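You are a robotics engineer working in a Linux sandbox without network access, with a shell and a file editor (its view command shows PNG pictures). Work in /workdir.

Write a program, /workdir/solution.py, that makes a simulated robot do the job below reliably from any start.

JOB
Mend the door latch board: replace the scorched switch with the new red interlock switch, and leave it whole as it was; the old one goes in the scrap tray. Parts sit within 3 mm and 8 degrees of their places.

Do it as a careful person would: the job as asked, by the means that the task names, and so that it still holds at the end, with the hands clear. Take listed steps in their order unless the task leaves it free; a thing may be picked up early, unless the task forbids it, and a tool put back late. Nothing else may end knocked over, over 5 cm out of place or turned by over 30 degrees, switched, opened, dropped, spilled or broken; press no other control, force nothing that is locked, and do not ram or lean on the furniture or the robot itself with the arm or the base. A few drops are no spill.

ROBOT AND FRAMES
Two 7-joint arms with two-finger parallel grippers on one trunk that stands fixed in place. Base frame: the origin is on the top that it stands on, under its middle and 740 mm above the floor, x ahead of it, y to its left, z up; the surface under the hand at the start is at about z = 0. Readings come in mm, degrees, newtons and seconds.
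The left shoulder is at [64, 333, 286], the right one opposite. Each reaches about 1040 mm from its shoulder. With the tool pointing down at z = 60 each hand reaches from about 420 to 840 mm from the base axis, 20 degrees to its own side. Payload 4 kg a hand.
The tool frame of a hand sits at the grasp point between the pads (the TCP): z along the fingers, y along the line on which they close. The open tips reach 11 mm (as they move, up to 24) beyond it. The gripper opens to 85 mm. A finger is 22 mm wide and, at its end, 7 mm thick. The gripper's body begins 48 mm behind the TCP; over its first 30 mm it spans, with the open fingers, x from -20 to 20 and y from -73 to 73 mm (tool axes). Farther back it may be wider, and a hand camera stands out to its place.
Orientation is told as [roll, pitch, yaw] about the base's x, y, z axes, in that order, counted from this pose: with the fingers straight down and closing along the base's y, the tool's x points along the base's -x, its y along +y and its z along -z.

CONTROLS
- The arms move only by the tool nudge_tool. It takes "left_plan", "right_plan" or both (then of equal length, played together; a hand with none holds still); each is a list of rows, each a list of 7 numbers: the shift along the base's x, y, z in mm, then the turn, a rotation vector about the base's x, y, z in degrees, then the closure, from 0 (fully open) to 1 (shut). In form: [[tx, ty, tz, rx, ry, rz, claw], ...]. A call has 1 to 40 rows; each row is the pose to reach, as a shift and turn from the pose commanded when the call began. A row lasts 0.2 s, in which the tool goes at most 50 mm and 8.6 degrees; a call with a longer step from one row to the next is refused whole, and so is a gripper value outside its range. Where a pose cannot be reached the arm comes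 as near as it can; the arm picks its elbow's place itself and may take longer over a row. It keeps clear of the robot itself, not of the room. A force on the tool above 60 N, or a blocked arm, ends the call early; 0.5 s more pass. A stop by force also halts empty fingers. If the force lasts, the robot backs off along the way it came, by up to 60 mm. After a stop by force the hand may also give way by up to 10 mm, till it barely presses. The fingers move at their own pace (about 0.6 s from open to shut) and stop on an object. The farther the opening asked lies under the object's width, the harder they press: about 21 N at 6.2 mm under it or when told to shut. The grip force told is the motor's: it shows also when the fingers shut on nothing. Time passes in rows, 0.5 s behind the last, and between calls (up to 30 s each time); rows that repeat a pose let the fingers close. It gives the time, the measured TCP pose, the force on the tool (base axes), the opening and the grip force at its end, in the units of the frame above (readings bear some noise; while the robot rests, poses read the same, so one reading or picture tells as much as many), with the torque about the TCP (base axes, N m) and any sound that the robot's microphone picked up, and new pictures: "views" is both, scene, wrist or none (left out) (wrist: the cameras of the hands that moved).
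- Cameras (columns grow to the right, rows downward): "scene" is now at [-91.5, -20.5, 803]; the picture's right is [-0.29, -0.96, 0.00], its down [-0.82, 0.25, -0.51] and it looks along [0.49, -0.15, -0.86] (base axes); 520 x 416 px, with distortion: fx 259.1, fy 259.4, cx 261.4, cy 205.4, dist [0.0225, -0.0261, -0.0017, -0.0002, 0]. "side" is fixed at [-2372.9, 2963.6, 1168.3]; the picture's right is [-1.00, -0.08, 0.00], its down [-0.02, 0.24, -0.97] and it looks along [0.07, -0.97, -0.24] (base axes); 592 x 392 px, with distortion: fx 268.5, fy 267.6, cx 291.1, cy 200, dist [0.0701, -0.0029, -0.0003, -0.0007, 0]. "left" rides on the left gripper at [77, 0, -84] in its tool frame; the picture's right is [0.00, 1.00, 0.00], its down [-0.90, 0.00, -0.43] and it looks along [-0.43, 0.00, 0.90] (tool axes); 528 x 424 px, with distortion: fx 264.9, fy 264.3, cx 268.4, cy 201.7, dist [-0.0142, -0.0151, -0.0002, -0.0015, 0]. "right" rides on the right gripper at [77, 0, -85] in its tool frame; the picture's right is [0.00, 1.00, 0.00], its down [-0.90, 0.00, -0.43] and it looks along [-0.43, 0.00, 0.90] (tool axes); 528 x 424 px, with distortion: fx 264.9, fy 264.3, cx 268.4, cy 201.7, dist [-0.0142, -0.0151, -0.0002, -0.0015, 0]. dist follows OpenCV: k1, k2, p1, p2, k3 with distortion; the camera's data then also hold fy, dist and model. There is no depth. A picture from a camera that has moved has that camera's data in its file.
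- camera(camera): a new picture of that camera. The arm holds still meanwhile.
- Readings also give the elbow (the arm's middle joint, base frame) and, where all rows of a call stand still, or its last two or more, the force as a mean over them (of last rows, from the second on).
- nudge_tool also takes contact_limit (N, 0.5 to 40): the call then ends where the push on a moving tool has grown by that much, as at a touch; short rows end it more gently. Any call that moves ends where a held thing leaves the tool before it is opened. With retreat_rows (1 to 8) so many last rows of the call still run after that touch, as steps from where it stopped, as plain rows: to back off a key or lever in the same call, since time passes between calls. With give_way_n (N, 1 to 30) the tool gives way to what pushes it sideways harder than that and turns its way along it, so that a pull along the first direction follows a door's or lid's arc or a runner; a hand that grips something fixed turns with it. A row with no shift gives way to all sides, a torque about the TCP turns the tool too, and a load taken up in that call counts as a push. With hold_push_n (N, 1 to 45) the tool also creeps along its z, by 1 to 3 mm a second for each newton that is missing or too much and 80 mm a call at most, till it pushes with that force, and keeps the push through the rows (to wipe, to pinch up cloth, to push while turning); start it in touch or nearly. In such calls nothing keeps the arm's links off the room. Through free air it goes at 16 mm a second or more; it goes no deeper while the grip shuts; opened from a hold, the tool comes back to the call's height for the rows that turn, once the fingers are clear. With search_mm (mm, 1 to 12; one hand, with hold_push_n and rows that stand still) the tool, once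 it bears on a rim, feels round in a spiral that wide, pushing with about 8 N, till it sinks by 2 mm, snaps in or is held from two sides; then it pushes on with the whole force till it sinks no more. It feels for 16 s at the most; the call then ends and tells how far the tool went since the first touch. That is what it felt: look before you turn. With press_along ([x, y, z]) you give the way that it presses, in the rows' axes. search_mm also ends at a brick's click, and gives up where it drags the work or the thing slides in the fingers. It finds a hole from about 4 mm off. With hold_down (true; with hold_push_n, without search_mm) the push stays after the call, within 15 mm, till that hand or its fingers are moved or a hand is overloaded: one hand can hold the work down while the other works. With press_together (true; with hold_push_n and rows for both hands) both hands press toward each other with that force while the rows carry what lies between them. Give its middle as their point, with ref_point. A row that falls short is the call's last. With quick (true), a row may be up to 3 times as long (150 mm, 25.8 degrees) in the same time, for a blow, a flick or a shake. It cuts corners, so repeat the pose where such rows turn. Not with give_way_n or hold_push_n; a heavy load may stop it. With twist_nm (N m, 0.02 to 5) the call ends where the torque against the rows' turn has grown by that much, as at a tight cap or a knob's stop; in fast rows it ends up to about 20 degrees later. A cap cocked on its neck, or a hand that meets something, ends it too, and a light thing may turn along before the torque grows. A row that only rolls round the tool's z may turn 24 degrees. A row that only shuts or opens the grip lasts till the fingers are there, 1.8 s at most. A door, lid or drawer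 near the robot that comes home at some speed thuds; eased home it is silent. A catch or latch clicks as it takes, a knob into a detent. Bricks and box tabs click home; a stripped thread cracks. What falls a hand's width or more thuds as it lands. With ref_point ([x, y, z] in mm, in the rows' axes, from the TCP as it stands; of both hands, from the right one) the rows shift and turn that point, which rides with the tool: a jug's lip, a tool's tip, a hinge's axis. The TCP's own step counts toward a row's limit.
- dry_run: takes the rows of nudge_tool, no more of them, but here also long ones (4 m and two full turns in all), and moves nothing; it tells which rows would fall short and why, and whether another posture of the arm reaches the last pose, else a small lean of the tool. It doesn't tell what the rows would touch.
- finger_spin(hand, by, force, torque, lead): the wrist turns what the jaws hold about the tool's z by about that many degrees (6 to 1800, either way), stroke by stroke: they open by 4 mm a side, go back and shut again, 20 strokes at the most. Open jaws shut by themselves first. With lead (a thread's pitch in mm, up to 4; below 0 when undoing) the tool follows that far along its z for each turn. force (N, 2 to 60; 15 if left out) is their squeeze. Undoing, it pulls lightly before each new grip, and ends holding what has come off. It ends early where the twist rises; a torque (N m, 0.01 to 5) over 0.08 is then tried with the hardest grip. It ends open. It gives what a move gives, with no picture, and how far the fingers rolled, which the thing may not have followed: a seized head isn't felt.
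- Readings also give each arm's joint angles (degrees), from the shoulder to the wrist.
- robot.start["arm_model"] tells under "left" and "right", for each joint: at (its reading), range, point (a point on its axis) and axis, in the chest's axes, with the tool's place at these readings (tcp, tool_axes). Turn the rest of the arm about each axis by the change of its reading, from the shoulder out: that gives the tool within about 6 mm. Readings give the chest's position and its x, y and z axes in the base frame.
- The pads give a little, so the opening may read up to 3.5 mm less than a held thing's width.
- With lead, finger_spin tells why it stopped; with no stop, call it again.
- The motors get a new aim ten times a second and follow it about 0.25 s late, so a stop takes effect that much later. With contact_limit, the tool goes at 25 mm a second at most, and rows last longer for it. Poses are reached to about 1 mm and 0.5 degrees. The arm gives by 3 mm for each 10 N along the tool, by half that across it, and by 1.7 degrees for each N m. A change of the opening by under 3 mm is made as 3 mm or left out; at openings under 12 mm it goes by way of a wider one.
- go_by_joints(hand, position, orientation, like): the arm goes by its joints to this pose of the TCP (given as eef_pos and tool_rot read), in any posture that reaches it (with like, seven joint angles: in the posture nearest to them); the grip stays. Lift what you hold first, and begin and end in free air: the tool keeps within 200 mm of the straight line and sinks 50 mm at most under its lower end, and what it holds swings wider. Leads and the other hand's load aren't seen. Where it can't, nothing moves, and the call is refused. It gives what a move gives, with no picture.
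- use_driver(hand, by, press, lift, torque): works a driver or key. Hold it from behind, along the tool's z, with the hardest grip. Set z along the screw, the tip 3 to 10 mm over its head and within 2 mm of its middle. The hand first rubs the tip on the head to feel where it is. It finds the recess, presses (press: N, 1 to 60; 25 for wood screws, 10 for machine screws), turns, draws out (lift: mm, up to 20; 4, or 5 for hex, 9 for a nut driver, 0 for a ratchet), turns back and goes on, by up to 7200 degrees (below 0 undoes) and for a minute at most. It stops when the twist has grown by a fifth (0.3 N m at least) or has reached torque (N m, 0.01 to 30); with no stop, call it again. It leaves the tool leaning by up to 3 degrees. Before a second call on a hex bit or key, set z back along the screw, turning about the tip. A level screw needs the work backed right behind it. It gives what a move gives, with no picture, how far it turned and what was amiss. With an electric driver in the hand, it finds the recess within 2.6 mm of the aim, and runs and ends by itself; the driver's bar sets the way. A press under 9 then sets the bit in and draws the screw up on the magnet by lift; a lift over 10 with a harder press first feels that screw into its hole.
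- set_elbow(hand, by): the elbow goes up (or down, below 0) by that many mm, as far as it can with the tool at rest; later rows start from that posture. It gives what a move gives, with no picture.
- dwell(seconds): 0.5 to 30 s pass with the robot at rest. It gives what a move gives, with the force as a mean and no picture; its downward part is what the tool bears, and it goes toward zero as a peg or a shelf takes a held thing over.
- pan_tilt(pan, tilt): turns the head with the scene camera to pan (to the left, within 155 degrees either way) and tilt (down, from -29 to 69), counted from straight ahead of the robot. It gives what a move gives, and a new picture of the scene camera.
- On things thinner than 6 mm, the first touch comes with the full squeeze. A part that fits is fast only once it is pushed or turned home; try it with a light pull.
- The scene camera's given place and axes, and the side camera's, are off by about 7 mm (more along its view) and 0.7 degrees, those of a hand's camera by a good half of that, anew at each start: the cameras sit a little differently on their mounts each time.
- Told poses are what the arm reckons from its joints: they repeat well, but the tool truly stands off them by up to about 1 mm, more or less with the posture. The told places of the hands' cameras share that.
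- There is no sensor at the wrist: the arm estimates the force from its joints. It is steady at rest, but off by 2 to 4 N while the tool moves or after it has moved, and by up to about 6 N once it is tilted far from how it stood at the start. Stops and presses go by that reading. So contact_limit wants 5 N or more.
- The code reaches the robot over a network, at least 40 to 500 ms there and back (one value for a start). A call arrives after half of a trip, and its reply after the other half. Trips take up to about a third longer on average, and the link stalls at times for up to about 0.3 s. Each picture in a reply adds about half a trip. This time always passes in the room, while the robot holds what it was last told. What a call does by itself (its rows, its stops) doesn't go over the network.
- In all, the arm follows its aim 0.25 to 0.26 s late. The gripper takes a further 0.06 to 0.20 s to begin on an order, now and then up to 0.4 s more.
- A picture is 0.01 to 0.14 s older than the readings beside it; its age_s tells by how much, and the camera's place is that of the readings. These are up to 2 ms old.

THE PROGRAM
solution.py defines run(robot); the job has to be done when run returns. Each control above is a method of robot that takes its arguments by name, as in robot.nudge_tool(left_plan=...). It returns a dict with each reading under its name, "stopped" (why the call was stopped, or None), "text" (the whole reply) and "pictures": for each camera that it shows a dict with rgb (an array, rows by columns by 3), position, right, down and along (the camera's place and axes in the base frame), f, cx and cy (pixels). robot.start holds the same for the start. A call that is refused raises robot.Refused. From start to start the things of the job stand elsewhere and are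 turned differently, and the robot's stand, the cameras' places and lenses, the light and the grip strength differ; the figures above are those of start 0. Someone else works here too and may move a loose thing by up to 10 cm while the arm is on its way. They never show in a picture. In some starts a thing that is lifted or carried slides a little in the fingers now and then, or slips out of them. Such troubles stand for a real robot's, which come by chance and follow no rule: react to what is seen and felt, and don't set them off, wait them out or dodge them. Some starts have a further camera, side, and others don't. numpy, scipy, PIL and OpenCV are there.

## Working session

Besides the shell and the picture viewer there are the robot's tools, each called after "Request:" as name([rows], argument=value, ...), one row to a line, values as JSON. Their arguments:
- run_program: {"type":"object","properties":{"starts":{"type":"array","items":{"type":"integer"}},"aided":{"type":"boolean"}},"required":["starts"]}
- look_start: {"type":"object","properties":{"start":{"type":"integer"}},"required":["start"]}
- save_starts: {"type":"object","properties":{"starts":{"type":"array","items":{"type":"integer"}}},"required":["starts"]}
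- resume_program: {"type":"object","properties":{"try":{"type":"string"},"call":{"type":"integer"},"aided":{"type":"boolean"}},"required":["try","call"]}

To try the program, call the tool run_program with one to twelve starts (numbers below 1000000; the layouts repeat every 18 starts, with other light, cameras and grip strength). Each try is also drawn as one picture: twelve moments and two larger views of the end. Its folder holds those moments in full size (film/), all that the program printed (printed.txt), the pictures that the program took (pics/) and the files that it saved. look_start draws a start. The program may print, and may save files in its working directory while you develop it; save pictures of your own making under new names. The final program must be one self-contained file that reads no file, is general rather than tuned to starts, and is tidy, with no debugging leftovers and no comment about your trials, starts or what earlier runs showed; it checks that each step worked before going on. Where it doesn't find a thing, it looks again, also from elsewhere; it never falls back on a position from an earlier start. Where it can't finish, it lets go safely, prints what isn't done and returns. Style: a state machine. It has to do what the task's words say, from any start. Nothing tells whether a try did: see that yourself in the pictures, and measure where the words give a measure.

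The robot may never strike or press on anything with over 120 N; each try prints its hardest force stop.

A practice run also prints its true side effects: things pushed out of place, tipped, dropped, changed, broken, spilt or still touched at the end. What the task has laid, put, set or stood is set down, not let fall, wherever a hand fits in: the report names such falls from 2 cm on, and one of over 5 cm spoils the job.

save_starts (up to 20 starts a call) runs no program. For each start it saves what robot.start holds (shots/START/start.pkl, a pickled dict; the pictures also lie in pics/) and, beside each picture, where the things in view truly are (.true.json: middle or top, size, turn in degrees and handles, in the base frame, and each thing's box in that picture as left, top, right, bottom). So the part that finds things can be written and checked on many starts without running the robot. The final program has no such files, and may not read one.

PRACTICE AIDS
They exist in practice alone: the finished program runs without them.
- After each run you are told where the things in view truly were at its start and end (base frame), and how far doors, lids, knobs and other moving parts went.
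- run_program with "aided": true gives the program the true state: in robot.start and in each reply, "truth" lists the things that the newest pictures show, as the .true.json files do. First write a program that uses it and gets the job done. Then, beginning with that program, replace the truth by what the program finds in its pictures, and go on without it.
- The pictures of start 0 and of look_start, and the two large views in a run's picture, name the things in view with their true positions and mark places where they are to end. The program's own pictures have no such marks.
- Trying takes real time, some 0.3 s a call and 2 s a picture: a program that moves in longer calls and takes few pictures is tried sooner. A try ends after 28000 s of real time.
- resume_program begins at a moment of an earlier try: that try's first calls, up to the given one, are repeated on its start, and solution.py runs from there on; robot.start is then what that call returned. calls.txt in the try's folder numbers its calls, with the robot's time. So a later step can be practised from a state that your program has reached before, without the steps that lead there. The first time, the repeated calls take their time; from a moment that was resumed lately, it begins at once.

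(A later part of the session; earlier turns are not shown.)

Request:
run_program(starts=[79,80,81,82,83,84,85,86,87,88,89,90], aided=false)

```text
start 79: the program ran to its end; ended at 403 s after 215 calls; force stops 0; side effects: none; picture: runs/040_start79/film.png
truly, at the start (base frame, mm): latch board middle [365.0, -272.0, 24.0], turned -56.0 degrees; grey monitor switch middle [347.0, -237.0, 24.0], turned -56.0 degrees; red interlock switch middle [180.0, -230.0, 5.0], turned -8.0 degrees; blue sensing switch middle [392.0, -303.0, 24.0], turned -56.0 degrees; keeper bar middle [365.0, -272.0, 34.0], turned -56.0 degrees; retainer cap middle [327.0, -216.0, 47.0], turned -56.0 degrees; retainer cap middle [404.0, -328.0, 47.0], turned -56.0 degrees; scorched switch middle [369.0, -270.0, 24.0], turned -56.0 degrees; scrap top [511.0, -387.0, 4.0], turned -45.0 degrees; leaflet middle [481.0, -50.0, 133.0], turned -57.0 degrees; scrap tray middle [511.0, -387.0, 12.0], turned -45.0 degrees
truly, at the end (base frame, mm): latch board middle [365.0, -272.0, 24.0], turned -56.0 degrees; grey monitor switch middle [347.0, -237.0, 24.0], turned -56.0 degrees; red interlock switch middle [369.0, -270.0, 24.0], turned -56.0 degrees; blue sensing switch middle [392.0, -303.0, 24.0], turned -56.0 degrees; keeper bar middle [365.0, -272.0, 34.0], turned -56.0 degrees; retainer cap middle [327.0, -215.0, 47.0], turned -56.0 degrees; retainer cap middle [403.0, -327.0, 49.0], turned -56.0 degrees; scorched switch middle [513.0, -387.0, 9.0], turned -45.0 degrees; scrap top [511.0, -387.0, 4.0], turned -45.0 degrees; scrap tray middle [511.0, -387.0, 12.0], turned -45.0 degrees; leaflet middle [481.0, -50.0, 133.0], turned -57.0 degrees
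PRESS_CAP: the retainer cap is not seen in its place
The latch board is mended.

start 80: the program ran to its end; ended at 448 s after 242 calls; force stops 0; side effects: none; picture: runs/040_start80/film.png
truly, at the start (base frame, mm): latch board middle [230.0, -22.0, 24.0], turned -76.0 degrees; grey monitor switch middle [225.0, 16.0, 24.0], turned -76.0 degrees; red interlock switch middle [256.0, 206.0, 5.0], turned 81.0 degrees; blue sensing switch middle [243.0, -62.0, 24.0], turned -76.0 degrees; keeper bar middle [230.0, -22.0, 34.0], turned -76.0 degrees; retainer cap middle [246.0, -89.0, 47.0], turned -76.0 degrees; scorched switch middle [234.0, -23.0, 24.0], turned -76.0 degrees; scrap top [287.0, -235.0, 4.0], turned -90.0 degrees; leaflet middle [523.0, 63.0, 133.0], turned -86.0 degrees; scrap tray middle [287.0, -235.0, 12.0], turned -90.0 degrees
truly, at the end (base frame, mm): latch board middle [230.0, -22.0, 24.0], turned -76.0 degrees; grey monitor switch middle [225.0, 16.0, 24.0], turned -76.0 degrees; red interlock switch middle [234.0, -22.0, 24.0], turned -76.0 degrees; blue sensing switch middle [243.0, -62.0, 24.0], turned -76.0 degrees; keeper bar middle [230.0, -22.0, 34.0], turned -76.0 degrees; retainer cap middle [214.0, 44.0, 47.0], turned -77.0 degrees; retainer cap middle [246.0, -89.0, 47.0], turned -77.0 degrees; scorched switch middle [288.0, -236.0, 9.0], turned -89.0 degrees; scrap top [287.0, -235.0, 4.0], turned -90.0 degrees; scrap tray middle [287.0, -235.0, 12.0], turned -90.0 degrees; leaflet middle [523.0, 63.0, 133.0], turned -86.0 degrees
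FIT_SWITCH: the red interlock switch slipped out of the fingers
FIT_SWITCH: the red interlock switch did not go on
The latch board is mended.

start 81: the program ran to its end; ended at 355 s after 195 calls; force stops 0; side effects: none; picture: runs/040_start81/film.png
truly, at the start (base frame, mm): latch board middle [232.0, 191.0, 24.0], turned -52.0 degrees; grey monitor switch middle [212.0, 224.0, 24.0], turned -52.0 degrees; red interlock switch middle [65.0, 176.0, 5.0], turned -77.0 degrees; blue sensing switch middle [260.0, 160.0, 24.0], turned -52.0 degrees; keeper bar middle [232.0, 190.0, 34.0], turned -52.0 degrees; retainer cap middle [190.0, 244.0, 47.0], turned -52.0 degrees; retainer cap middle [273.0, 137.0, 47.0], turned -52.0 degrees; scorched switch middle [236.0, 192.0, 24.0], turned -52.0 degrees; scrap top [187.0, -35.0, 4.0], turned -90.0 degrees; leaflet middle [491.0, 239.0, 133.0], turned -94.0 degrees; scrap tray middle [187.0, -35.0, 12.0], turned -90.0 degrees
truly, at the end (base frame, mm): latch board middle [232.0, 190.0, 24.0], turned -52.0 degrees; grey monitor switch middle [212.0, 224.0, 24.0], turned -52.0 degrees; red interlock switch middle [236.0, 192.0, 24.0], turned -52.0 degrees; blue sensing switch middle [260.0, 160.0, 24.0], turned -52.0 degrees; keeper bar middle [232.0, 191.0, 34.0], turned -52.0 degrees; retainer cap middle [190.0, 244.0, 47.0], turned -54.0 degrees; retainer cap middle [273.0, 137.0, 47.0], turned -47.0 degrees; scorched switch middle [192.0, -34.0, 9.0], turned -59.0 degrees; scrap top [187.0, -35.0, 4.0], turned -90.0 degrees; leaflet middle [491.0, 239.0, 133.0], turned -94.0 degrees; scrap tray middle [187.0, -35.0, 12.0], turned -90.0 degrees
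FIT_SWITCH: the red interlock switch slipped out of the fingers
The latch board is mended.

start 82: the program ran to its end; ended at 322 s after 182 calls; force stops 0; side effects: none; picture: runs/040_start82/film.png
truly, at the start (base frame, mm): latch board middle [176.0, 13.0, 24.0], turned -56.0 degrees; red interlock switch middle [286.0, 343.0, 5.0], turned 18.0 degrees; keeper bar middle [176.0, 13.0, 34.0], turned -56.0 degrees; retainer cap middle [138.0, 69.0, 47.0], turned -56.0 degrees; retainer cap middle [214.0, -43.0, 47.0], turned -56.0 degrees; scrap top [287.0, -185.0, 4.0], turned -90.0 degrees; leaflet middle [497.0, 194.0, 133.0], turned -105.0 degrees; scrap tray middle [287.0, -185.0, 12.0], turned -90.0 degrees
truly, at the end (base frame, mm): latch board middle [176.0, 13.0, 24.0], turned -56.0 degrees; grey monitor switch middle [158.0, 48.0, 24.0], turned -56.0 degrees; red interlock switch middle [180.0, 15.0, 24.0], turned -56.0 degrees; blue sensing switch middle [202.0, -19.0, 24.0], turned -56.0 degrees; keeper bar middle [176.0, 14.0, 34.0], turned -56.0 degrees; retainer cap middle [138.0, 69.0, 47.0], turned -58.0 degrees; retainer cap middle [214.0, -43.0, 47.0], turned -136.0 degrees; scorched switch middle [293.0, -183.0, 9.0], turned -59.0 degrees; scrap top [287.0, -185.0, 4.0], turned -90.0 degrees; scrap tray middle [287.0, -185.0, 12.0], turned -90.0 degrees; leaflet middle [497.0, 194.0, 133.0], turned -105.0 degrees
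FIT_CAP: the hand is not over the retainer cap
The latch board is mended.

start 83: the program ran to its end; ended at 313 s after 189 calls; force stops 0; side effects: none; picture: runs/040_start83/film.png
truly, at the start (base frame, mm): latch board middle [280.0, 114.0, 24.0], turned -93.0 degrees; grey monitor switch middle [286.0, 152.0, 24.0], turned -93.0 degrees; red interlock switch middle [176.0, -156.0, 5.0], turned 117.0 degrees; blue sensing switch middle [283.0, 72.0, 24.0], turned -93.0 degrees; keeper bar middle [280.0, 114.0, 34.0], turned -93.0 degrees; retainer cap middle [284.0, 182.0, 47.0], turned -93.0 degrees; retainer cap middle [277.0, 46.0, 47.0], turned -93.0 degrees; scorched switch middle [284.0, 112.0, 24.0], turned -93.0 degrees; scrap top [287.0, -235.0, 4.0], turned -90.0 degrees; leaflet middle [571.0, -21.0, 133.0], turned -93.0 degrees; scrap tray middle [287.0, -235.0, 12.0], turned -90.0 degrees
truly, at the end (base frame, mm): latch board middle [280.0, 114.0, 24.0], turned -93.0 degrees; grey monitor switch middle [286.0, 152.0, 24.0], turned -93.0 degrees; red interlock switch middle [285.0, 112.0, 24.0], turned -92.0 degrees; blue sensing switch middle [283.0, 72.0, 24.0], turned -93.0 degrees; keeper bar middle [280.0, 113.0, 34.0], turned -93.0 degrees; retainer cap middle [284.0, 182.0, 47.0], turned -93.0 degrees; retainer cap middle [277.0, 46.0, 47.0], turned -92.0 degrees; scorched switch middle [302.0, -237.0, 9.0], turned -90.0 degrees; scrap top [287.0, -235.0, 4.0], turned -90.0 degrees; leaflet middle [571.0, -21.0, 133.0], turned -93.0 degrees; scrap tray middle [287.0, -235.0, 12.0], turned -90.0 degrees
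The latch board is mended.

start 84: the simulator could not run this start; take another

start 85: the program ran to its end; ended at 319 s after 172 calls; force stops 0; side effects: none; picture: runs/040_start85/film.png
truly, at the start (base frame, mm): latch board middle [28.0, 164.0, 24.0], turned -49.0 degrees; red interlock switch middle [187.0, 351.0, 5.0], turned -26.0 degrees; keeper bar middle [28.0, 164.0, 34.0], turned -49.0 degrees; retainer cap middle [-17.0, 215.0, 47.0], turned -49.0 degrees; retainer cap middle [72.0, 112.0, 47.0], turned -49.0 degrees; scrap top [238.0, 36.0, 4.0], turned -23.0 degrees; leaflet middle [487.0, 220.0, 133.0], turned -97.0 degrees; scrap tray middle [238.0, 36.0, 12.0], turned -23.0 degrees
truly, at the end (base frame, mm): latch board middle [28.0, 164.0, 24.0], turned -49.0 degrees; grey monitor switch middle [6.0, 196.0, 24.0], turned -49.0 degrees; red interlock switch middle [32.0, 166.0, 24.0], turned -49.0 degrees; blue sensing switch middle [58.0, 135.0, 24.0], turned -49.0 degrees; keeper bar middle [28.0, 164.0, 34.0], turned -49.0 degrees; retainer cap middle [-17.0, 215.0, 47.0], turned -48.0 degrees; retainer cap middle [72.0, 112.0, 47.0], turned -47.0 degrees; scorched switch middle [243.0, 35.0, 9.0], turned -54.0 degrees; scrap top [238.0, 36.0, 4.0], turned -23.0 degrees; scrap tray middle [238.0, 36.0, 12.0], turned -23.0 degrees
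The latch board is mended.

start 86: the program ran to its end; ended at 317 s after 169 calls; force stops 0; side effects: none; picture: runs/040_start86/film.png
truly, at the start (base frame, mm): latch board middle [246.0, -21.0, 24.0], turned -92.0 degrees; grey monitor switch middle [251.0, 18.0, 24.0], turned -92.0 degrees; blue sensing switch middle [249.0, -62.0, 24.0], turned -92.0 degrees; keeper bar middle [246.0, -21.0, 34.0], turned -92.0 degrees; retainer cap middle [248.0, 47.0, 47.0], turned -92.0 degrees; retainer cap middle [244.0, -89.0, 47.0], turned -92.0 degrees; scorched switch middle [250.0, -22.0, 24.0], turned -92.0 degrees; scrap top [287.0, -235.0, 4.0], turned -90.0 degrees; leaflet middle [470.0, 78.0, 133.0], turned -80.0 degrees; scrap tray middle [287.0, -235.0, 12.0], turned -90.0 degrees
truly, at the end (base frame, mm): latch board middle [246.0, -21.0, 24.0], turned -92.0 degrees; grey monitor switch middle [251.0, 18.0, 24.0], turned -92.0 degrees; red interlock switch middle [250.0, -22.0, 24.0], turned -92.0 degrees; blue sensing switch middle [249.0, -62.0, 24.0], turned -92.0 degrees; keeper bar middle [246.0, -21.0, 34.0], turned -92.0 degrees; retainer cap middle [248.0, 47.0, 47.0], turned -91.0 degrees; retainer cap middle [244.0, -89.0, 47.0], turned -93.0 degrees; scrap top [287.0, -235.0, 4.0], turned -90.0 degrees; scrap tray middle [287.0, -235.0, 12.0], turned -90.0 degrees; leaflet middle [470.0, 78.0, 133.0], turned -80.0 degrees
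The latch board is mended.

start 87: the program ran to its end; ended at 516 s after 261 calls; force stops 0; side effects: none; picture: runs/040_start87/film.png
truly, at the start (base frame, mm): latch board middle [227.0, -3.0, 24.0], turned -83.0 degrees; leaflet middle [486.0, -3.0, 133.0], turned -89.0 degrees; scrap tray middle [237.0, -185.0, 12.0], turned -90.0 degrees
truly, at the end (base frame, mm): latch board middle [227.0, -3.0, 24.0], turned -83.0 degrees; grey monitor switch middle [227.0, 37.0, 24.0], turned -83.0 degrees; red interlock switch middle [232.0, -4.0, 24.0], turned -83.0 degrees; blue sensing switch middle [236.0, -43.0, 24.0], turned -83.0 degrees; keeper bar middle [228.0, -3.0, 34.0], turned -83.0 degrees; retainer cap middle [220.0, 65.0, 47.0], turned -83.0 degrees; retainer cap middle [235.0, -70.0, 47.0], turned -83.0 degrees; scorched switch middle [246.0, -186.0, 9.0], turned -90.0 degrees; scrap top [237.0, -185.0, 4.0], turned -90.0 degrees; scrap tray middle [237.0, -185.0, 12.0], turned -90.0 degrees; leaflet middle [486.0, -3.0, 133.0], turned -89.0 degrees
FIT_SWITCH: the red interlock switch is not seen in its place
SET_RIGHT: the fingers did not get hold of the red interlock switch
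The latch board is mended.

start 88: the program ran to its end; ended at 309 s after 173 calls; force stops 0; side effects: none; picture: runs/040_start88/film.png
truly, at the start (base frame, mm): latch board middle [222.0, 47.0, 24.0], turned -16.0 degrees; keeper bar middle [222.0, 47.0, 34.0], turned -16.0 degrees; retainer cap middle [288.0, 28.0, 47.0], turned -16.0 degrees; leaflet middle [475.0, 138.0, 133.0], turned -79.0 degrees; scrap tray middle [237.0, -185.0, 12.0], turned -90.0 degrees
truly, at the end (base frame, mm): latch board middle [222.0, 47.0, 24.0], turned -16.0 degrees; grey monitor switch middle [186.0, 61.0, 24.0], turned -16.0 degrees; red interlock switch middle [225.0, 50.0, 24.0], turned -16.0 degrees; blue sensing switch middle [263.0, 40.0, 24.0], turned -16.0 degrees; keeper bar middle [223.0, 47.0, 34.0], turned -16.0 degrees; retainer cap middle [157.0, 65.0, 47.0], turned -16.0 degrees; retainer cap middle [288.0, 28.0, 47.0], turned -16.0 degrees; scorched switch middle [242.0, -180.0, 9.0], turned -30.0 degrees; scrap top [237.0, -185.0, 4.0], turned -90.0 degrees; leaflet middle [475.0, 138.0, 133.0], turned -79.0 degrees; scrap tray middle [237.0, -185.0, 12.0], turned -90.0 degrees
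The latch board is mended.

start 89: the program ran to its end; ended at 501 s after 253 calls; force stops 0; side effects: none; picture: runs/040_start89/film.png
truly, at the start (base frame, mm): latch board middle [219.0, 16.0, 24.0], turned -68.0 degrees; grey monitor switch middle [209.0, 53.0, 24.0], turned -68.0 degrees; red interlock switch middle [248.0, 183.0, 5.0], turned 78.0 degrees; blue sensing switch middle [239.0, -21.0, 24.0], turned -68.0 degrees; keeper bar middle [219.0, 16.0, 34.0], turned -68.0 degrees; retainer cap middle [194.0, 79.0, 47.0], turned -68.0 degrees; retainer cap middle [245.0, -47.0, 47.0], turned -68.0 degrees; scorched switch middle [224.0, 16.0, 24.0], turned -68.0 degrees; scrap top [237.0, -185.0, 4.0], turned -90.0 degrees; leaflet middle [516.0, -16.0, 133.0], turned -84.0 degrees; scrap tray middle [237.0, -185.0, 12.0], turned -90.0 degrees
truly, at the end (base frame, mm): latch board middle [219.0, 16.0, 24.0], turned -68.0 degrees; grey monitor switch middle [209.0, 53.0, 24.0], turned -68.0 degrees; red interlock switch middle [223.0, 16.0, 24.0], turned -67.0 degrees; blue sensing switch middle [239.0, -21.0, 24.0], turned -68.0 degrees; keeper bar middle [220.0, 15.0, 34.0], turned -68.0 degrees; retainer cap middle [194.0, 79.0, 47.0], turned -67.0 degrees; retainer cap middle [245.0, -47.0, 47.0], turned -68.0 degrees; scorched switch middle [239.0, -184.0, 9.0], turned -60.0 degrees; scrap top [237.0, -185.0, 4.0], turned -90.0 degrees; scrap tray middle [237.0, -185.0, 12.0], turned -90.0 degrees; leaflet middle [516.0, -16.0, 133.0], turned -84.0 degrees
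FIT_SWITCH: the red interlock switch slipped out of the fingers
The latch board is mended.

start 90: the program ran to its end; ended at 380 s after 194 calls; force stops 0; side effects: none; picture: runs/040_start90/film.png
truly, at the start (base frame, mm): latch board middle [377.0, -217.0, 24.0], turned -24.0 degrees; grey monitor switch middle [344.0, -198.0, 24.0], turned -24.0 degrees; blue sensing switch middle [417.0, -230.0, 24.0], turned -24.0 degrees; keeper bar middle [377.0, -217.0, 34.0], turned -24.0 degrees; retainer cap middle [315.0, -190.0, 47.0], turned -24.0 degrees; retainer cap middle [439.0, -245.0, 47.0], turned -24.0 degrees; scorched switch middle [380.0, -214.0, 24.0], turned -24.0 degrees; scrap top [511.0, -387.0, 4.0], turned -45.0 degrees; leaflet middle [551.0, -71.0, 133.0], turned -40.0 degrees; scrap tray middle [511.0, -387.0, 12.0], turned -45.0 degrees
truly, at the end (base frame, mm): latch board middle [377.0, -217.0, 24.0], turned -24.0 degrees; grey monitor switch middle [344.0, -198.0, 24.0], turned -24.0 degrees; red interlock switch middle [380.0, -214.0, 24.0], turned -24.0 degrees; blue sensing switch middle [417.0, -230.0, 24.0], turned -24.0 degrees; keeper bar middle [378.0, -218.0, 34.0], turned -24.0 degrees; retainer cap middle [315.0, -190.0, 47.0], turned -25.0 degrees; retainer cap middle [439.0, -245.0, 47.0], turned -23.0 degrees; scorched switch middle [514.0, -383.0, 9.0], turned -15.0 degrees; scrap top [511.0, -387.0, 4.0], turned -45.0 degrees; leaflet middle [551.0, -71.0, 133.0], turned -40.0 degrees; scrap tray middle [511.0, -387.0, 12.0], turned -45.0 degrees
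The latch board is mended.
```

View /workdir/runs/039_start72/film.png

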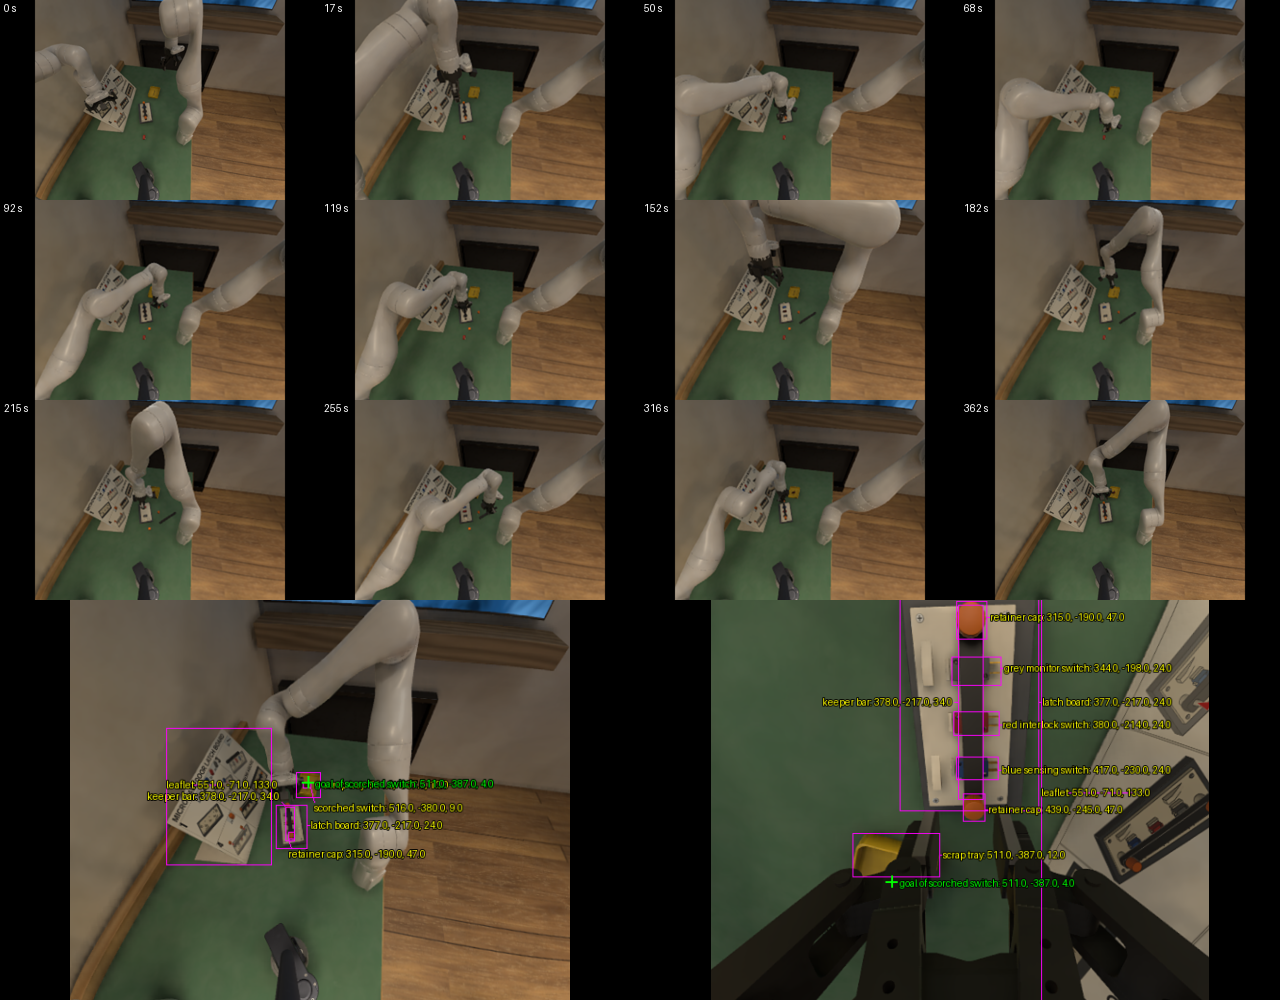

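```bash
cd /workdir && ls runs/040_start79 && wc -l runs/040_start79/calls.txt && tail -75 runs/040_start79/calls.txt | cut -c1-260; ls runs/040_start79/pics | grep png | tail -16
```

```text
calls.txt
film
film.png
pics
printed.txt
solution.py
215 runs/040_start79/calls.txt
141 271.5 s nudge_tool
142 271.7 s camera
143 273.0 s nudge_tool
144 273.2 s camera
145 275.4 s nudge_tool
146 277.4 s nudge_tool
147 278.9 s nudge_tool
148 280.9 s nudge_tool
149 282.2 s nudge_tool
150 282.4 s camera
151 284.6 s nudge_tool
152 284.8 s camera
153 285.8 s nudge_tool
154 290.1 s nudge_tool
155 294.2 s nudge_tool
156 295.1 s nudge_tool
157 297.0 s nudge_tool
158 298.5 s nudge_tool
159 298.7 s camera
160 300.5 s nudge_tool
161 302.0 s nudge_tool
162 302.1 s camera
163 303.3 s nudge_tool
164 303.5 s camera
165 305.7 s nudge_tool
166 307.6 s nudge_tool
167 309.0 s nudge_tool
168 311.1 s nudge_tool
169 313.2 s nudge_tool
170 313.4 s camera
171 316.4 s nudge_tool
172 316.5 s camera
173 317.6 s nudge_tool
174 322.1 s nudge_tool
175 326.1 s nudge_tool
176 327.1 s nudge_tool
177 328.8 s nudge_tool
178 330.3 s nudge_tool
179 330.5 s camera
180 331.6 s nudge_tool
181 333.0 s nudge_tool
182 333.2 s camera
183 335.2 s nudge_tool
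184 336.9 s nudge_tool
185 341.0 s nudge_tool
186 348.5 s nudge_tool
187 349.4 s nudge_tool
188 350.5 s nudge_tool
189 350.6 s camera
190 352.7 s nudge_tool
191 356.7 s nudge_tool
192 359.2 s go_by_joints
193 361.9 s go_by_joints
194 364.7 s go_by_joints
195 367.4 s go_by_joints
196 369.8 s nudge_tool
197 369.9 s camera
198 372.1 s nudge_tool
199 373.6 s nudge_tool
200 373.8 s camera
201 377.2 s nudge_tool
202 377.4 s camera
203 380.5 s nudge_tool
204 383.4 s go_by_joints
205 383.6 s camera
206 386.8 s nudge_tool
207 387.0 s camera
208 390.6 s nudge_tool
209 390.8 s camera
210 393.0 s nudge_tool
211 393.2 s camera
212 398.0 s nudge_tool
213 402.1 s nudge_tool
214 402.2 s camera
215 403.3 s nudge_tool
191_left.png
194_left.png
196_left.png
203_left.png
205_left.png
213_left.png
216_left.png
224_left.png
233_right.png
236_right.png
238_right.png
241_right.png
244_right.png
246_right.png
248_right.png
251_right.png
```

```bash
cd /workdir && cat > dev/tile.py <<'E'
import sys,cv2,numpy as np
r=sys.argv[1]; ims=[]
for n in sys.argv[2:]:
    import glob
    f=glob.glob(f'runs/{r}/pics/{n}_*.png')[0]
    im=cv2.resize(cv2.imread(f),(528,424)); im=np.clip(im*1.5,0,255).astype(np.uint8)
    cv2.putText(im,n,(5,20),cv2.FONT_HERSHEY_SIMPLEX,.6,(255,255,255),2); ims.append(im)
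while len(ims)%3: ims.append(ims[0]*0)
cv2.imwrite('view/t.png',np.vstack([np.hstack(ims[i:i+3]) for i in range(0,len(ims),3)]))
E
python3 dev/tile.py 040_start79 203 205 213 216 224 233 244 248 251; cat dev/debug.py; cat runs/040_start79/pics/205_left.json
```

```text
# ======================= development instrumentation (not part of the final file)
import pickle as _pk, time as _tm, re as _re
np.set_printoptions(precision=2, suppress=True, linewidth=220)
_LOG = open("log.txt", "w")
_N = [0]
def _log(*a):
    print(*a, file=_LOG, flush=True)
def _ps(p):
    return None if p is None else f"{p.p.round(2)} y{wrap(p.yaw):.1f} t{p.tilt:.1f}"
def _wrap(cls, name, before=None, after=None):
    f = getattr(cls, name)
    def g(s, *a, **k):
        if before: before(s, *a, **k)
        r = f(s, *a, **k)
        if after: after(s, r, *a, **k)
        return r
    setattr(cls, name, g)
def _look(self):
    reply = self.robot.camera(camera=self.side); picture = reply["pictures"][self.side]
    _N[0] += 1
    _TRUTH[0] = reply.get("truth")
    J = _JOB[0]
    _pk.dump(dict(pic=picture, tool=(self.pose.p, self.pose.R), opening=self.opening, mount=(self.mount.p, self.mount.R),
                  hold=(self.load.name, self.hold.taking.inverse().p, self.hold.taking.inverse().R) if self.load else None, truth=reply.get("truth"),
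                  things={t.name + str(i): (t.pose.p, t.pose.R) for i, t in enumerate([J.room.leaflet, J.room.board, J.room.tray, *J.room.parts]) if t.pose}), open(f"v{_N[0]:03d}.pkl", "wb"))
    _log(f"  look v{_N[0]:03d} {self.side} {_ps(self.pose)}")
    return View(picture, self.pose, self.opening, self.mount)
Arm.look = _look
_JOB = [None]
_wrap(Job, "run", before=lambda s: _JOB.__setitem__(0, s))
for _n in "prepare search examine set_right press_cap remove_cap remove_bar scrap_old fit_switch fit_bar fit_cap inspect recover give_up withdraw".split():
    _wrap(Job, _n, before=lambda s, _n=_n: _log(f"== {_n} t={s.arm.reading['time']} cpu={_tm.process_time():.0f}"))
_QUIET = [False]; _TRUTH = [None]
def _ex_after(s, r, part, views):
    _QUIET[0] = False
    t = [x for x in _TRUTH[0] or [] if x["name"] == part.name]
    t = min(t, key=lambda x: np.linalg.norm(part.centre - x["centre"])) if t else None
    _log(f"    EXAM v{_N[0]:03d} {part.name} c={part.centre.round(1)} up={part.pose.R[2]} {part.place.name} sup={_BEST[0]:.2f} " + (f"truth c={t['centre']} tilt={t['tilt']} err={np.linalg.norm(part.centre - t['centre']):.1f}" if t else ""))
def _ex_before(s, part, views):
    _QUIET[0] = True; _BEST[0] = 0
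    _pk.dump(dict(name=part.name, index=s.parts.index(part), n=_N[0], count=len(views), places=[p.place.name for p in s.parts], truth=_TRUTH[0]), open(f"ex{_N[0]:03d}.pkl", "wb"))
_BEST = [0]
_wrap(Room, "examine", _ex_before, _ex_after)
_fo = fit_outline
def fit_outline(views, shape, pose, spread, *a, **k):
    f = _fo(views, shape, pose, spread, *a, **k)
    _BEST[0] = max(_BEST[0], f.support)
    name = [n for n in "BOARD TRAY SWITCH SCORCHED BAR CAP".split() if globals()[n] is shape]
    if _QUIET[0]: return f
    _log(f"    fit {name[0]} {_ps(f.pose)} d={(f.pose.p - pose.p).round(2)} dy={wrap(f.pose.yaw - pose.yaw):.2f} sup={f.support:.2f}" + (f" mount {f.mount.p} {turn_vector(f.mount.R)}" if len(views) > 1 else ""))
    return f
_sp = spot
def spot(views, shape, *a, **k):
    r = _sp(views, shape, *a, **k)
    if not _QUIET[0]: _log(f"    spot {[n for n in 'LEAFLET BOARD TRAY SWITCH SCORCHED BAR CAP'.split() if globals()[n] is shape]} {r[0]:.2f} {_ps(r[1])}")
    return r
_ti = Trouble.__init__
Trouble.__init__ = lambda s, m: (_log("!! " + m + (f" (best {_BEST[0]:.2f} v{_N[0]:03d})" if _QUIET[0] else "")), _QUIET.__setitem__(0, False), _ti(s, m))[2]
class _Robot:
    def __init__(s, r): s.r, s.start, s.Refused, s.n = r, r.start, r.Refused, 0
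    def __getattr__(s, name):
        def call(**k):
            s.n += 1
            try: r = getattr(s.r, name)(**k)
            except s.Refused as e:
                _log(f"  #{s.n} {name} REFUSED {e}"); raise
            if name != "camera":
                side = k.get("hand") or ("left" if "left_plan" in k else "right")
                o = {a: b for a, b in k.items() if a in ("contact_limit", "search_mm", "hold_push_n")}
                heard = _re.findall(r"heard[^\n]*", r["text"])
                rows = k.get(side + "_plan", [[0] * 7])
                _log(f"  #{s.n} {name[:5]} {side[0]} n={len(rows)} d={np.round(rows[-1][:3], 1)} {o or ''} -> {np.array(r[side + '_eef_pos'])} {np.array(r[side + '_tool_rot'])} F={np.array(r[side + '_contact_force'])} o={r[side + '_opening']} el={r[side + '_elbow'][2]:.0f} {r['stopped'] or ''} {heard or ''}")
            return r
        return call
_run = run
def run(robot):
    _run(_Robot(robot))

{"position": [451.9, -350.8, 180.8], "right": [-0.4373, -0.8993, 0.0009], "down": [-0.8737, 0.4251, 0.2367], "along": [-0.2133, 0.1026, -0.9716], "f": 264.9, "cx": 268.4, "cy": 201.7, "fy": 264.3, "dist": [-0.0142, -0.0151, -0.0002, -0.0015, 0], "model": "radial", "age_s": 0.133}
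```

View /workdir/view/t.png

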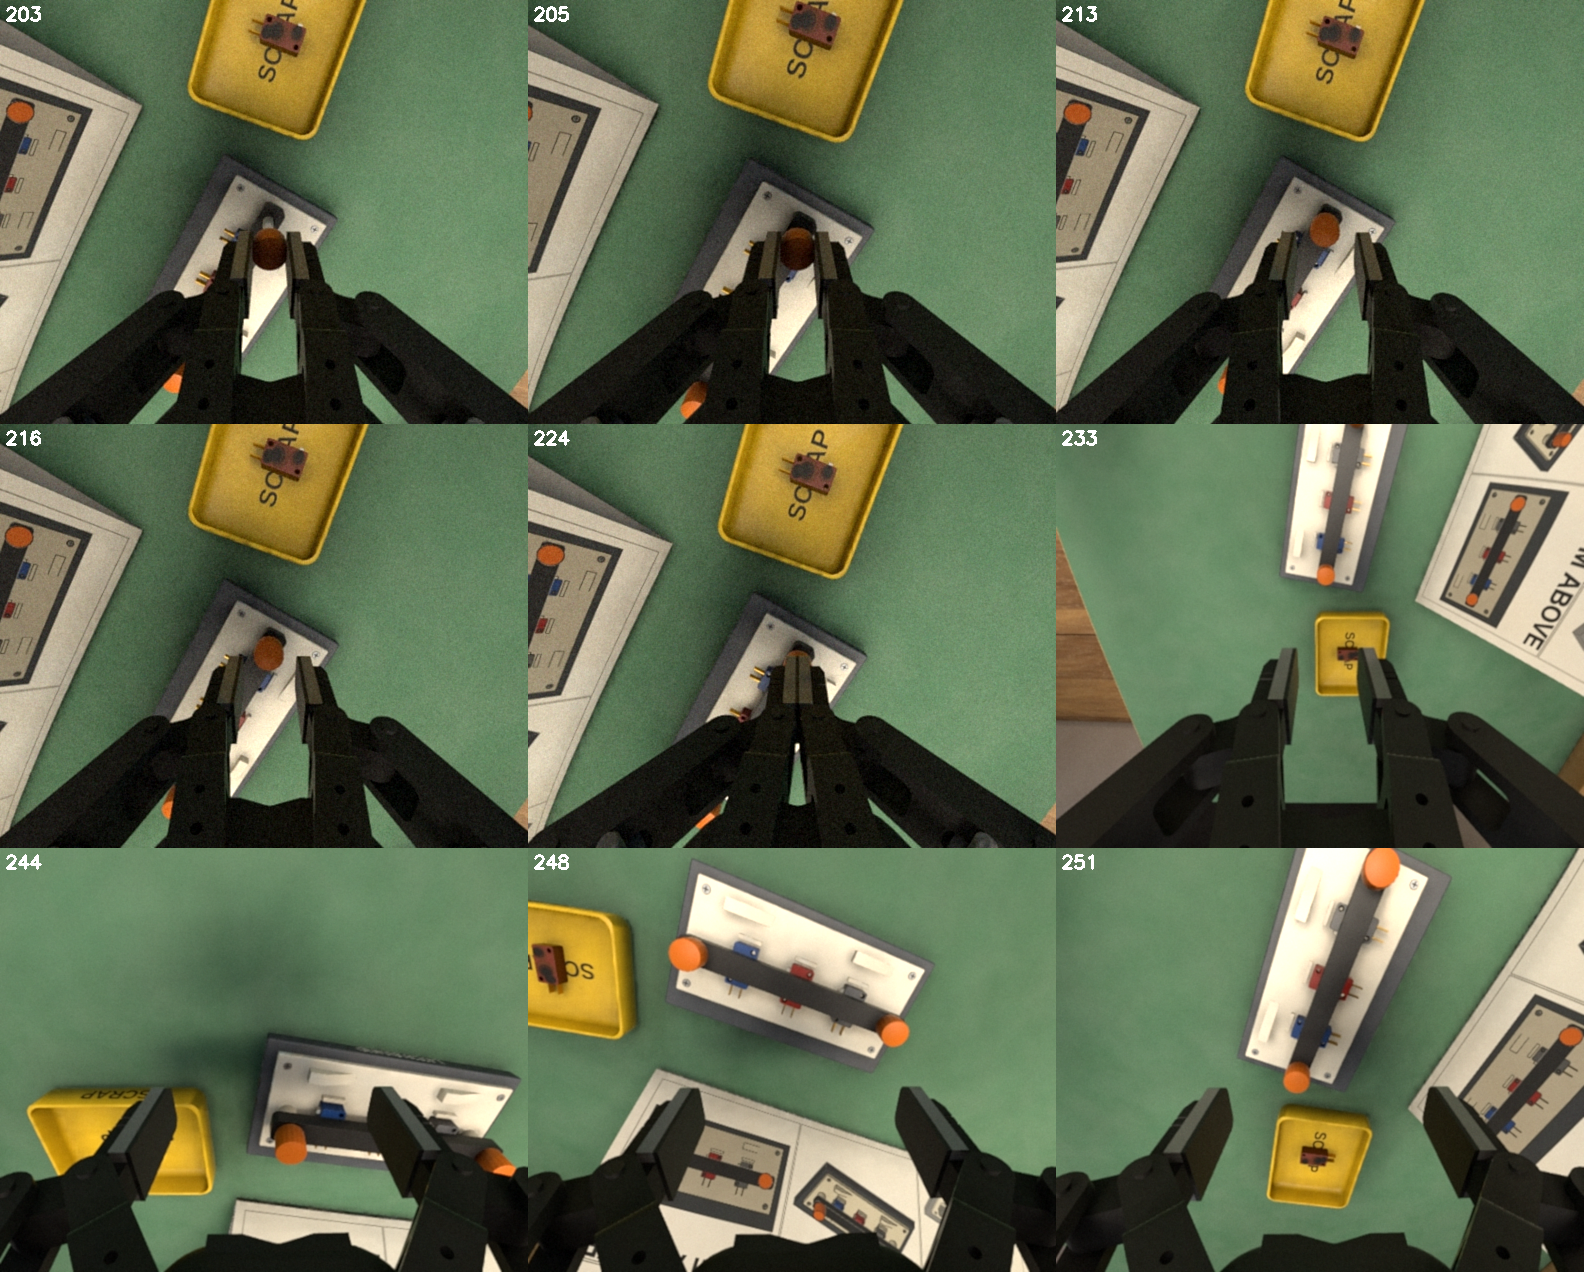

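```bash
cd /workdir && cat dev/at.sh dev/lg.sh; ls dev; grep -h -A3 "contact_limit': 24" runs/03[367]_*/log.txt | grep "': 24" | cut -c1-230 | awk '{print}' | head -70
```

```text
#!/bin/bash
# at.sh run pattern before after [nth]
n=$(grep -n "$2" /workdir/runs/$1/log.txt | sed -n "${5:-1}p" | cut -d: -f1); echo "--- $1"; /workdir/dev/lg.sh $1 $((n-$3)) $((n+$4)) 170
#!/bin/bash
sed -n "$2,$3p" /workdir/runs/$1/log.txt | sed -E "s/stopped in row [0-9]+ \((left|right) hand\): the force on the tool changed by as much as was asked/TOUCH/; s/'contact_limit': /cl/; s/ +/ /g; s/\[ /[/g; s/nudge //" | cut -c1-${4:-190}
at.sh
base.py
cal.py
cal2.py
cam0.py
debug.py
ed.py
ex.py
exall.py
final_034.py
final_039.py
kin0.py
last.py
lg.sh
lib0.py
m0.pkl
m1.pkl
mc.py
mont.py
off.py
scn_drag.py
scn_drop.py
scn_edge.py
scn_gallery.py
scn_upset.py
show.py
slides.py
src_v1
src_v2a
src_v2b
stats.py
sum.py
t1.py
t10.py
t11.py
t12.py
t13.py
t14.py
t2.py
t3.py
t4.py
t5.py
t6.py
t7.py
t8.py
t9.py
tab.py
tail_survey.py
tile.py
truth.py
vv.py
x0.npy
  #270 nudge l n=17 d=[ 0.  0. -8.] {'contact_limit': 24.0} -> [283.6 181.2  66. ] [  0.   -0.1 117.7] F=[-2.6  1.2 19.8] o=17.7 el=672  ['heard: snap']
  #290 nudge l n=17 d=[ 0.  0. -8.] {'contact_limit': 24.0} -> [276.8  45.6  66.8] [-0.4  0.1 26.8] F=[ 1.8  4.3 17.6] o=17.9 el=652  ['heard: snap']
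  #258 nudge r n=17 d=[ 0.  0. -8.] {'contact_limit': 24.0} -> [-15.7 215.7  66.3] [ 0.2  0.2 10.5] F=[ 4.2 -6.8 12.6] o=17.7 el=573  ['heard: snap']
  #278 nudge r n=17 d=[ 0.  0. -8.] {'contact_limit': 24.0} -> [ 71.3 111.   66.7] [   0.     0.2 -109.3] F=[ 0.2 -6.5 17. ] o=17.9 el=619  ['heard: snap']
  #261 nudge l n=17 d=[ 0.  0. -8.] {'contact_limit': 24.0} -> [249.5 -86.2  65.1] [ -0.1  -0.4 108.8] F=[-1.4  5.3 15.2] o=17.6 el=616  ['heard: snap']
  #281 nudge l n=17 d=[ 0.  0. -8.] {'contact_limit': 24.0} -> [ 353.3 -175.5   65.9] [-0.2  0.  19.3] F=[ 0.   3.8 13.1] o=17.6 el=550  ['heard: snap']
  #287 nudge r n=17 d=[ 0.  0. -8.] {'contact_limit': 24.0} -> [213.6  43.6  66.9] [ -0.2  -0.1 133.5] F=[-1.8 -4.4 15.2] o=18.1 el=639  ['heard: snap']
  #307 nudge r n=17 d=[ 0.  0. -8.] {'contact_limit': 24.0} -> [247.2 -94.9  66.1] [  0.1   0.2 -76.1] F=[-0.8 -3.3 20.7] o=17.6 el=651  ['heard: snap']
  #168 nudge r n=17 d=[ 0.  0. -8.] {'contact_limit': 24.0} -> [278.5 112.3  63.3] [  0.1   0.  -54.2] F=[ 0.1 -4.  16.8] o=17.7 el=602  
  #179 nudge r n=40 d=[  0.   0. -25.] {'contact_limit': 24.0} -> [278.9 112.7  78.2] [ -0.1  -0.1 -53.7] F=[ 0.9 -0.8 -0.2] o=0.0 el=608 stopped in row 21 (right hand): the force on the tool changed by as much as was asked; the c
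  #198 nudge r n=17 d=[ 0.  0. -8.] {'contact_limit': 24.0} -> [222.9 -12.6  66.4] [  0.3   0.1 -83.9] F=[ 1.7 -5.7 17.7] o=17.7 el=652  ['heard: snap']
  #140 nudge l n=17 d=[ 0.  0. -8.] {'contact_limit': 24.0} -> [249.7 -86.4  66.3] [ -0.1   0.1 108.9] F=[-4.5  3.3 15.5] o=17.6 el=619  ['heard: snap']
  #160 nudge l n=17 d=[ 0.  0. -8.] {'contact_limit': 24.0} -> [ 352.3 -176.    66.6] [-0.1 -0.4 79. ] F=[-1.5  4.6 11.9] o=18.1 el=552  ['heard: snap']
  #155 nudge l n=17 d=[ 0.  0. -8.] {'contact_limit': 24.0} -> [ 236.7 -345.1   67. ] [   0.2   -0.1 -143.5] F=[-0.3  6.3 10.5] o=17.6 el=444  ['heard: snap']
  #175 nudge l n=17 d=[ 0.  0. -8.] {'contact_limit': 24.0} -> [ 368.4 -325.4   68.1] [  0.4  12.8 126.4] F=[0.5 1.1 7.3] o=17.6 el=491  ['heard: snap']
  #164 nudge r n=17 d=[ 0.  0. -8.] {'contact_limit': 24.0} -> [236.5 184.1  66.1] [  0.   -0.1 -45.1] F=[-1.4 -3.9 15.4] o=17.7 el=574  ['heard: snap']
  #184 nudge r n=17 d=[ 0.  0. -8.] {'contact_limit': 24.0} -> [200.1  52.5  66.3] [  0.1  -0.2 -75.2] F=[-1.  -3.5 17.3] o=17.7 el=636  ['heard: snap']
  #139 nudge r n=17 d=[ 0.  0. -8.] {'contact_limit': 24.0} -> [255.3  59.2  67. ] [ -0.4  -0.2 -75.3] F=[-0.4 -4.8 15.7] o=17.5 el=626  ['heard: snap']
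  #159 nudge r n=17 d=[ 0.  0. -8.] {'contact_limit': 24.0} -> [158.7 -35.6  65.4] [   0.    -0.3 -105.7] F=[ 0.7 -1.4 17.8] o=17.5 el=663  ['heard: snap']
  #182 nudge l n=17 d=[ 0.  0. -8.] {'contact_limit': 24.0} -> [ 325.7 -215.2   66.5] [  0.    0.1 153.8] F=[-2.3  6.3 14.6] o=17.8 el=535  ['heard: snap']
  #202 nudge l n=17 d=[ 0.  0. -8.] {'contact_limit': 24.0} -> [ 398.5 -325.8   69.1] [  0.1  12.3 154.1] F=[-2.2  5.3 11.3] o=17.8 el=457  
  #139 nudge l n=17 d=[ 0.  0. -8.] {'contact_limit': 24.0} -> [213.8  43.8  66.6] [  0.    0.  133.7] F=[-4.   1.3 19.4] o=17.6 el=660  ['heard: snap']
  #159 nudge l n=17 d=[ 0.  0. -8.] {'contact_limit': 24.0} -> [244.8 -88.5  67. ] [ -0.1  -0.2 163.8] F=[-0.3  5.3 17.1] o=17.6 el=614  ['heard: snap']
  #137 nudge r n=17 d=[ 0.  0. -8.] {'contact_limit': 24.0} -> [190.  243.7  65.8] [   0.1   -0.1 -112.9] F=[-2.3 -8.2 13.2] o=17.7 el=550  ['heard: snap']
  #157 nudge r n=17 d=[ 0.  0. -8.] {'contact_limit': 24.0} -> [273.7 135.6  65.8] [  0.    0.  -82.4] F=[-2.  -6.3 14.7] o=17.7 el=592  ['heard: snap']
  #143 nudge r n=17 d=[ 0.  0. -8.] {'contact_limit': 24.0} -> [137.5  69.2  66.8] [   0.     0.3 -115.7] F=[ 0.5 -5.4 16.4] o=17.5 el=631  ['heard: snap']
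  #163 nudge r n=17 d=[ 0.  0. -8.] {'contact_limit': 24.0} -> [213.9 -43.6  65.8] [  0.2   0.2 -86.1] F=[-0.1 -3.7 17.2] o=17.5 el=659  ['heard: snap']
  #154 nudge l n=17 d=[ 0.  0. -8.] {'contact_limit': 24.0} -> [286.  177.1  67.9] [ -0.1 -12.3 117.5] F=[-5.   3.4 22.2] o=17.6 el=651  ['heard: snap']
  #174 nudge l n=17 d=[ 0.  0. -8.] {'contact_limit': 24.0} -> [276.7  45.9  66.1] [  0.    0.2 147.9] F=[-5.2  1.6 17.9] o=17.6 el=646  ['heard: snap']
  #137 nudge r n=17 d=[ 0.  0. -8.] {'contact_limit': 24.0} -> [230.9 149.5  65.8] [ -0.1  -0.4 168.2] F=[-3.1 -4.9 15.5] o=17.6 el=579  ['heard: snap']
  #157 nudge r n=17 d=[ 0.  0. -8.] {'contact_limit': 24.0} -> [140.3  47.1  66.4] [   0.2    0.1 -161.4] F=[-0.8 -6.8 18. ] o=17.6 el=638  ['heard: snap']
  #147 nudge r n=17 d=[ 0.  0. -8.] {'contact_limit': 24.0} -> [254.  204.9  66.6] [  0.2   0.  -54.2] F=[-2.4 -3.6 12.8] o=17.6 el=563  ['heard: snap']
  #167 nudge r n=17 d=[ 0.  0. -8.] {'contact_limit': 24.0} -> [198.3  81.1  65.8] [ -0.1  -0.3 -84.3] F=[-1.1 -5.6 15.2] o=17.6 el=627  ['heard: snap']
  #139 nudge r n=17 d=[ 0.  0. -8.] {'contact_limit': 24.0} -> [254.  205.6  66.5] [  0.2  -0.2 -54.9] F=[ 0.1 -6.1 11.7] o=17.7 el=561  ['heard: snap']
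  #159 nudge r n=17 d=[ 0.  0. -8.] {'contact_limit': 24.0} -> [198.   82.8  66.5] [  0.1  -0.1 -84.8] F=[-1.3 -4.6 16.5] o=17.7 el=627  ['heard: snap']
  #138 nudge r n=17 d=[ 0.  0. -8.] {'contact_limit': 24.0} -> [254.9 204.7  65.8] [  -0.2   -0.1 -174.7] F=[-3.3 -7.7 12.3] o=17.5 el=555  ['heard: snap']
  #158 nudge r n=17 d=[ 0.  0. -8.] {'contact_limit': 24.0} -> [198.7  81.3  66.3] [   0.     0.  -144.8] F=[-2.9 -6.7 14.9] o=17.5 el=625  ['heard: snap']
  #156 nudge l n=17 d=[ 0.  0. -8.] {'contact_limit': 24.0} -> [ 326.4 -215.5   66.3] [ -0.3   0.  154. ] F=[-3.9  4.8 10.9] o=17.7 el=536  ['heard: snap']
  #176 nudge l n=17 d=[ 0.  0. -8.] {'contact_limit': 24.0} -> [ 398.5 -325.3   68.6] [  0.   12.2 154.6] F=[-3.3  6.2  9.6] o=17.7 el=457  ['heard: snap']
```

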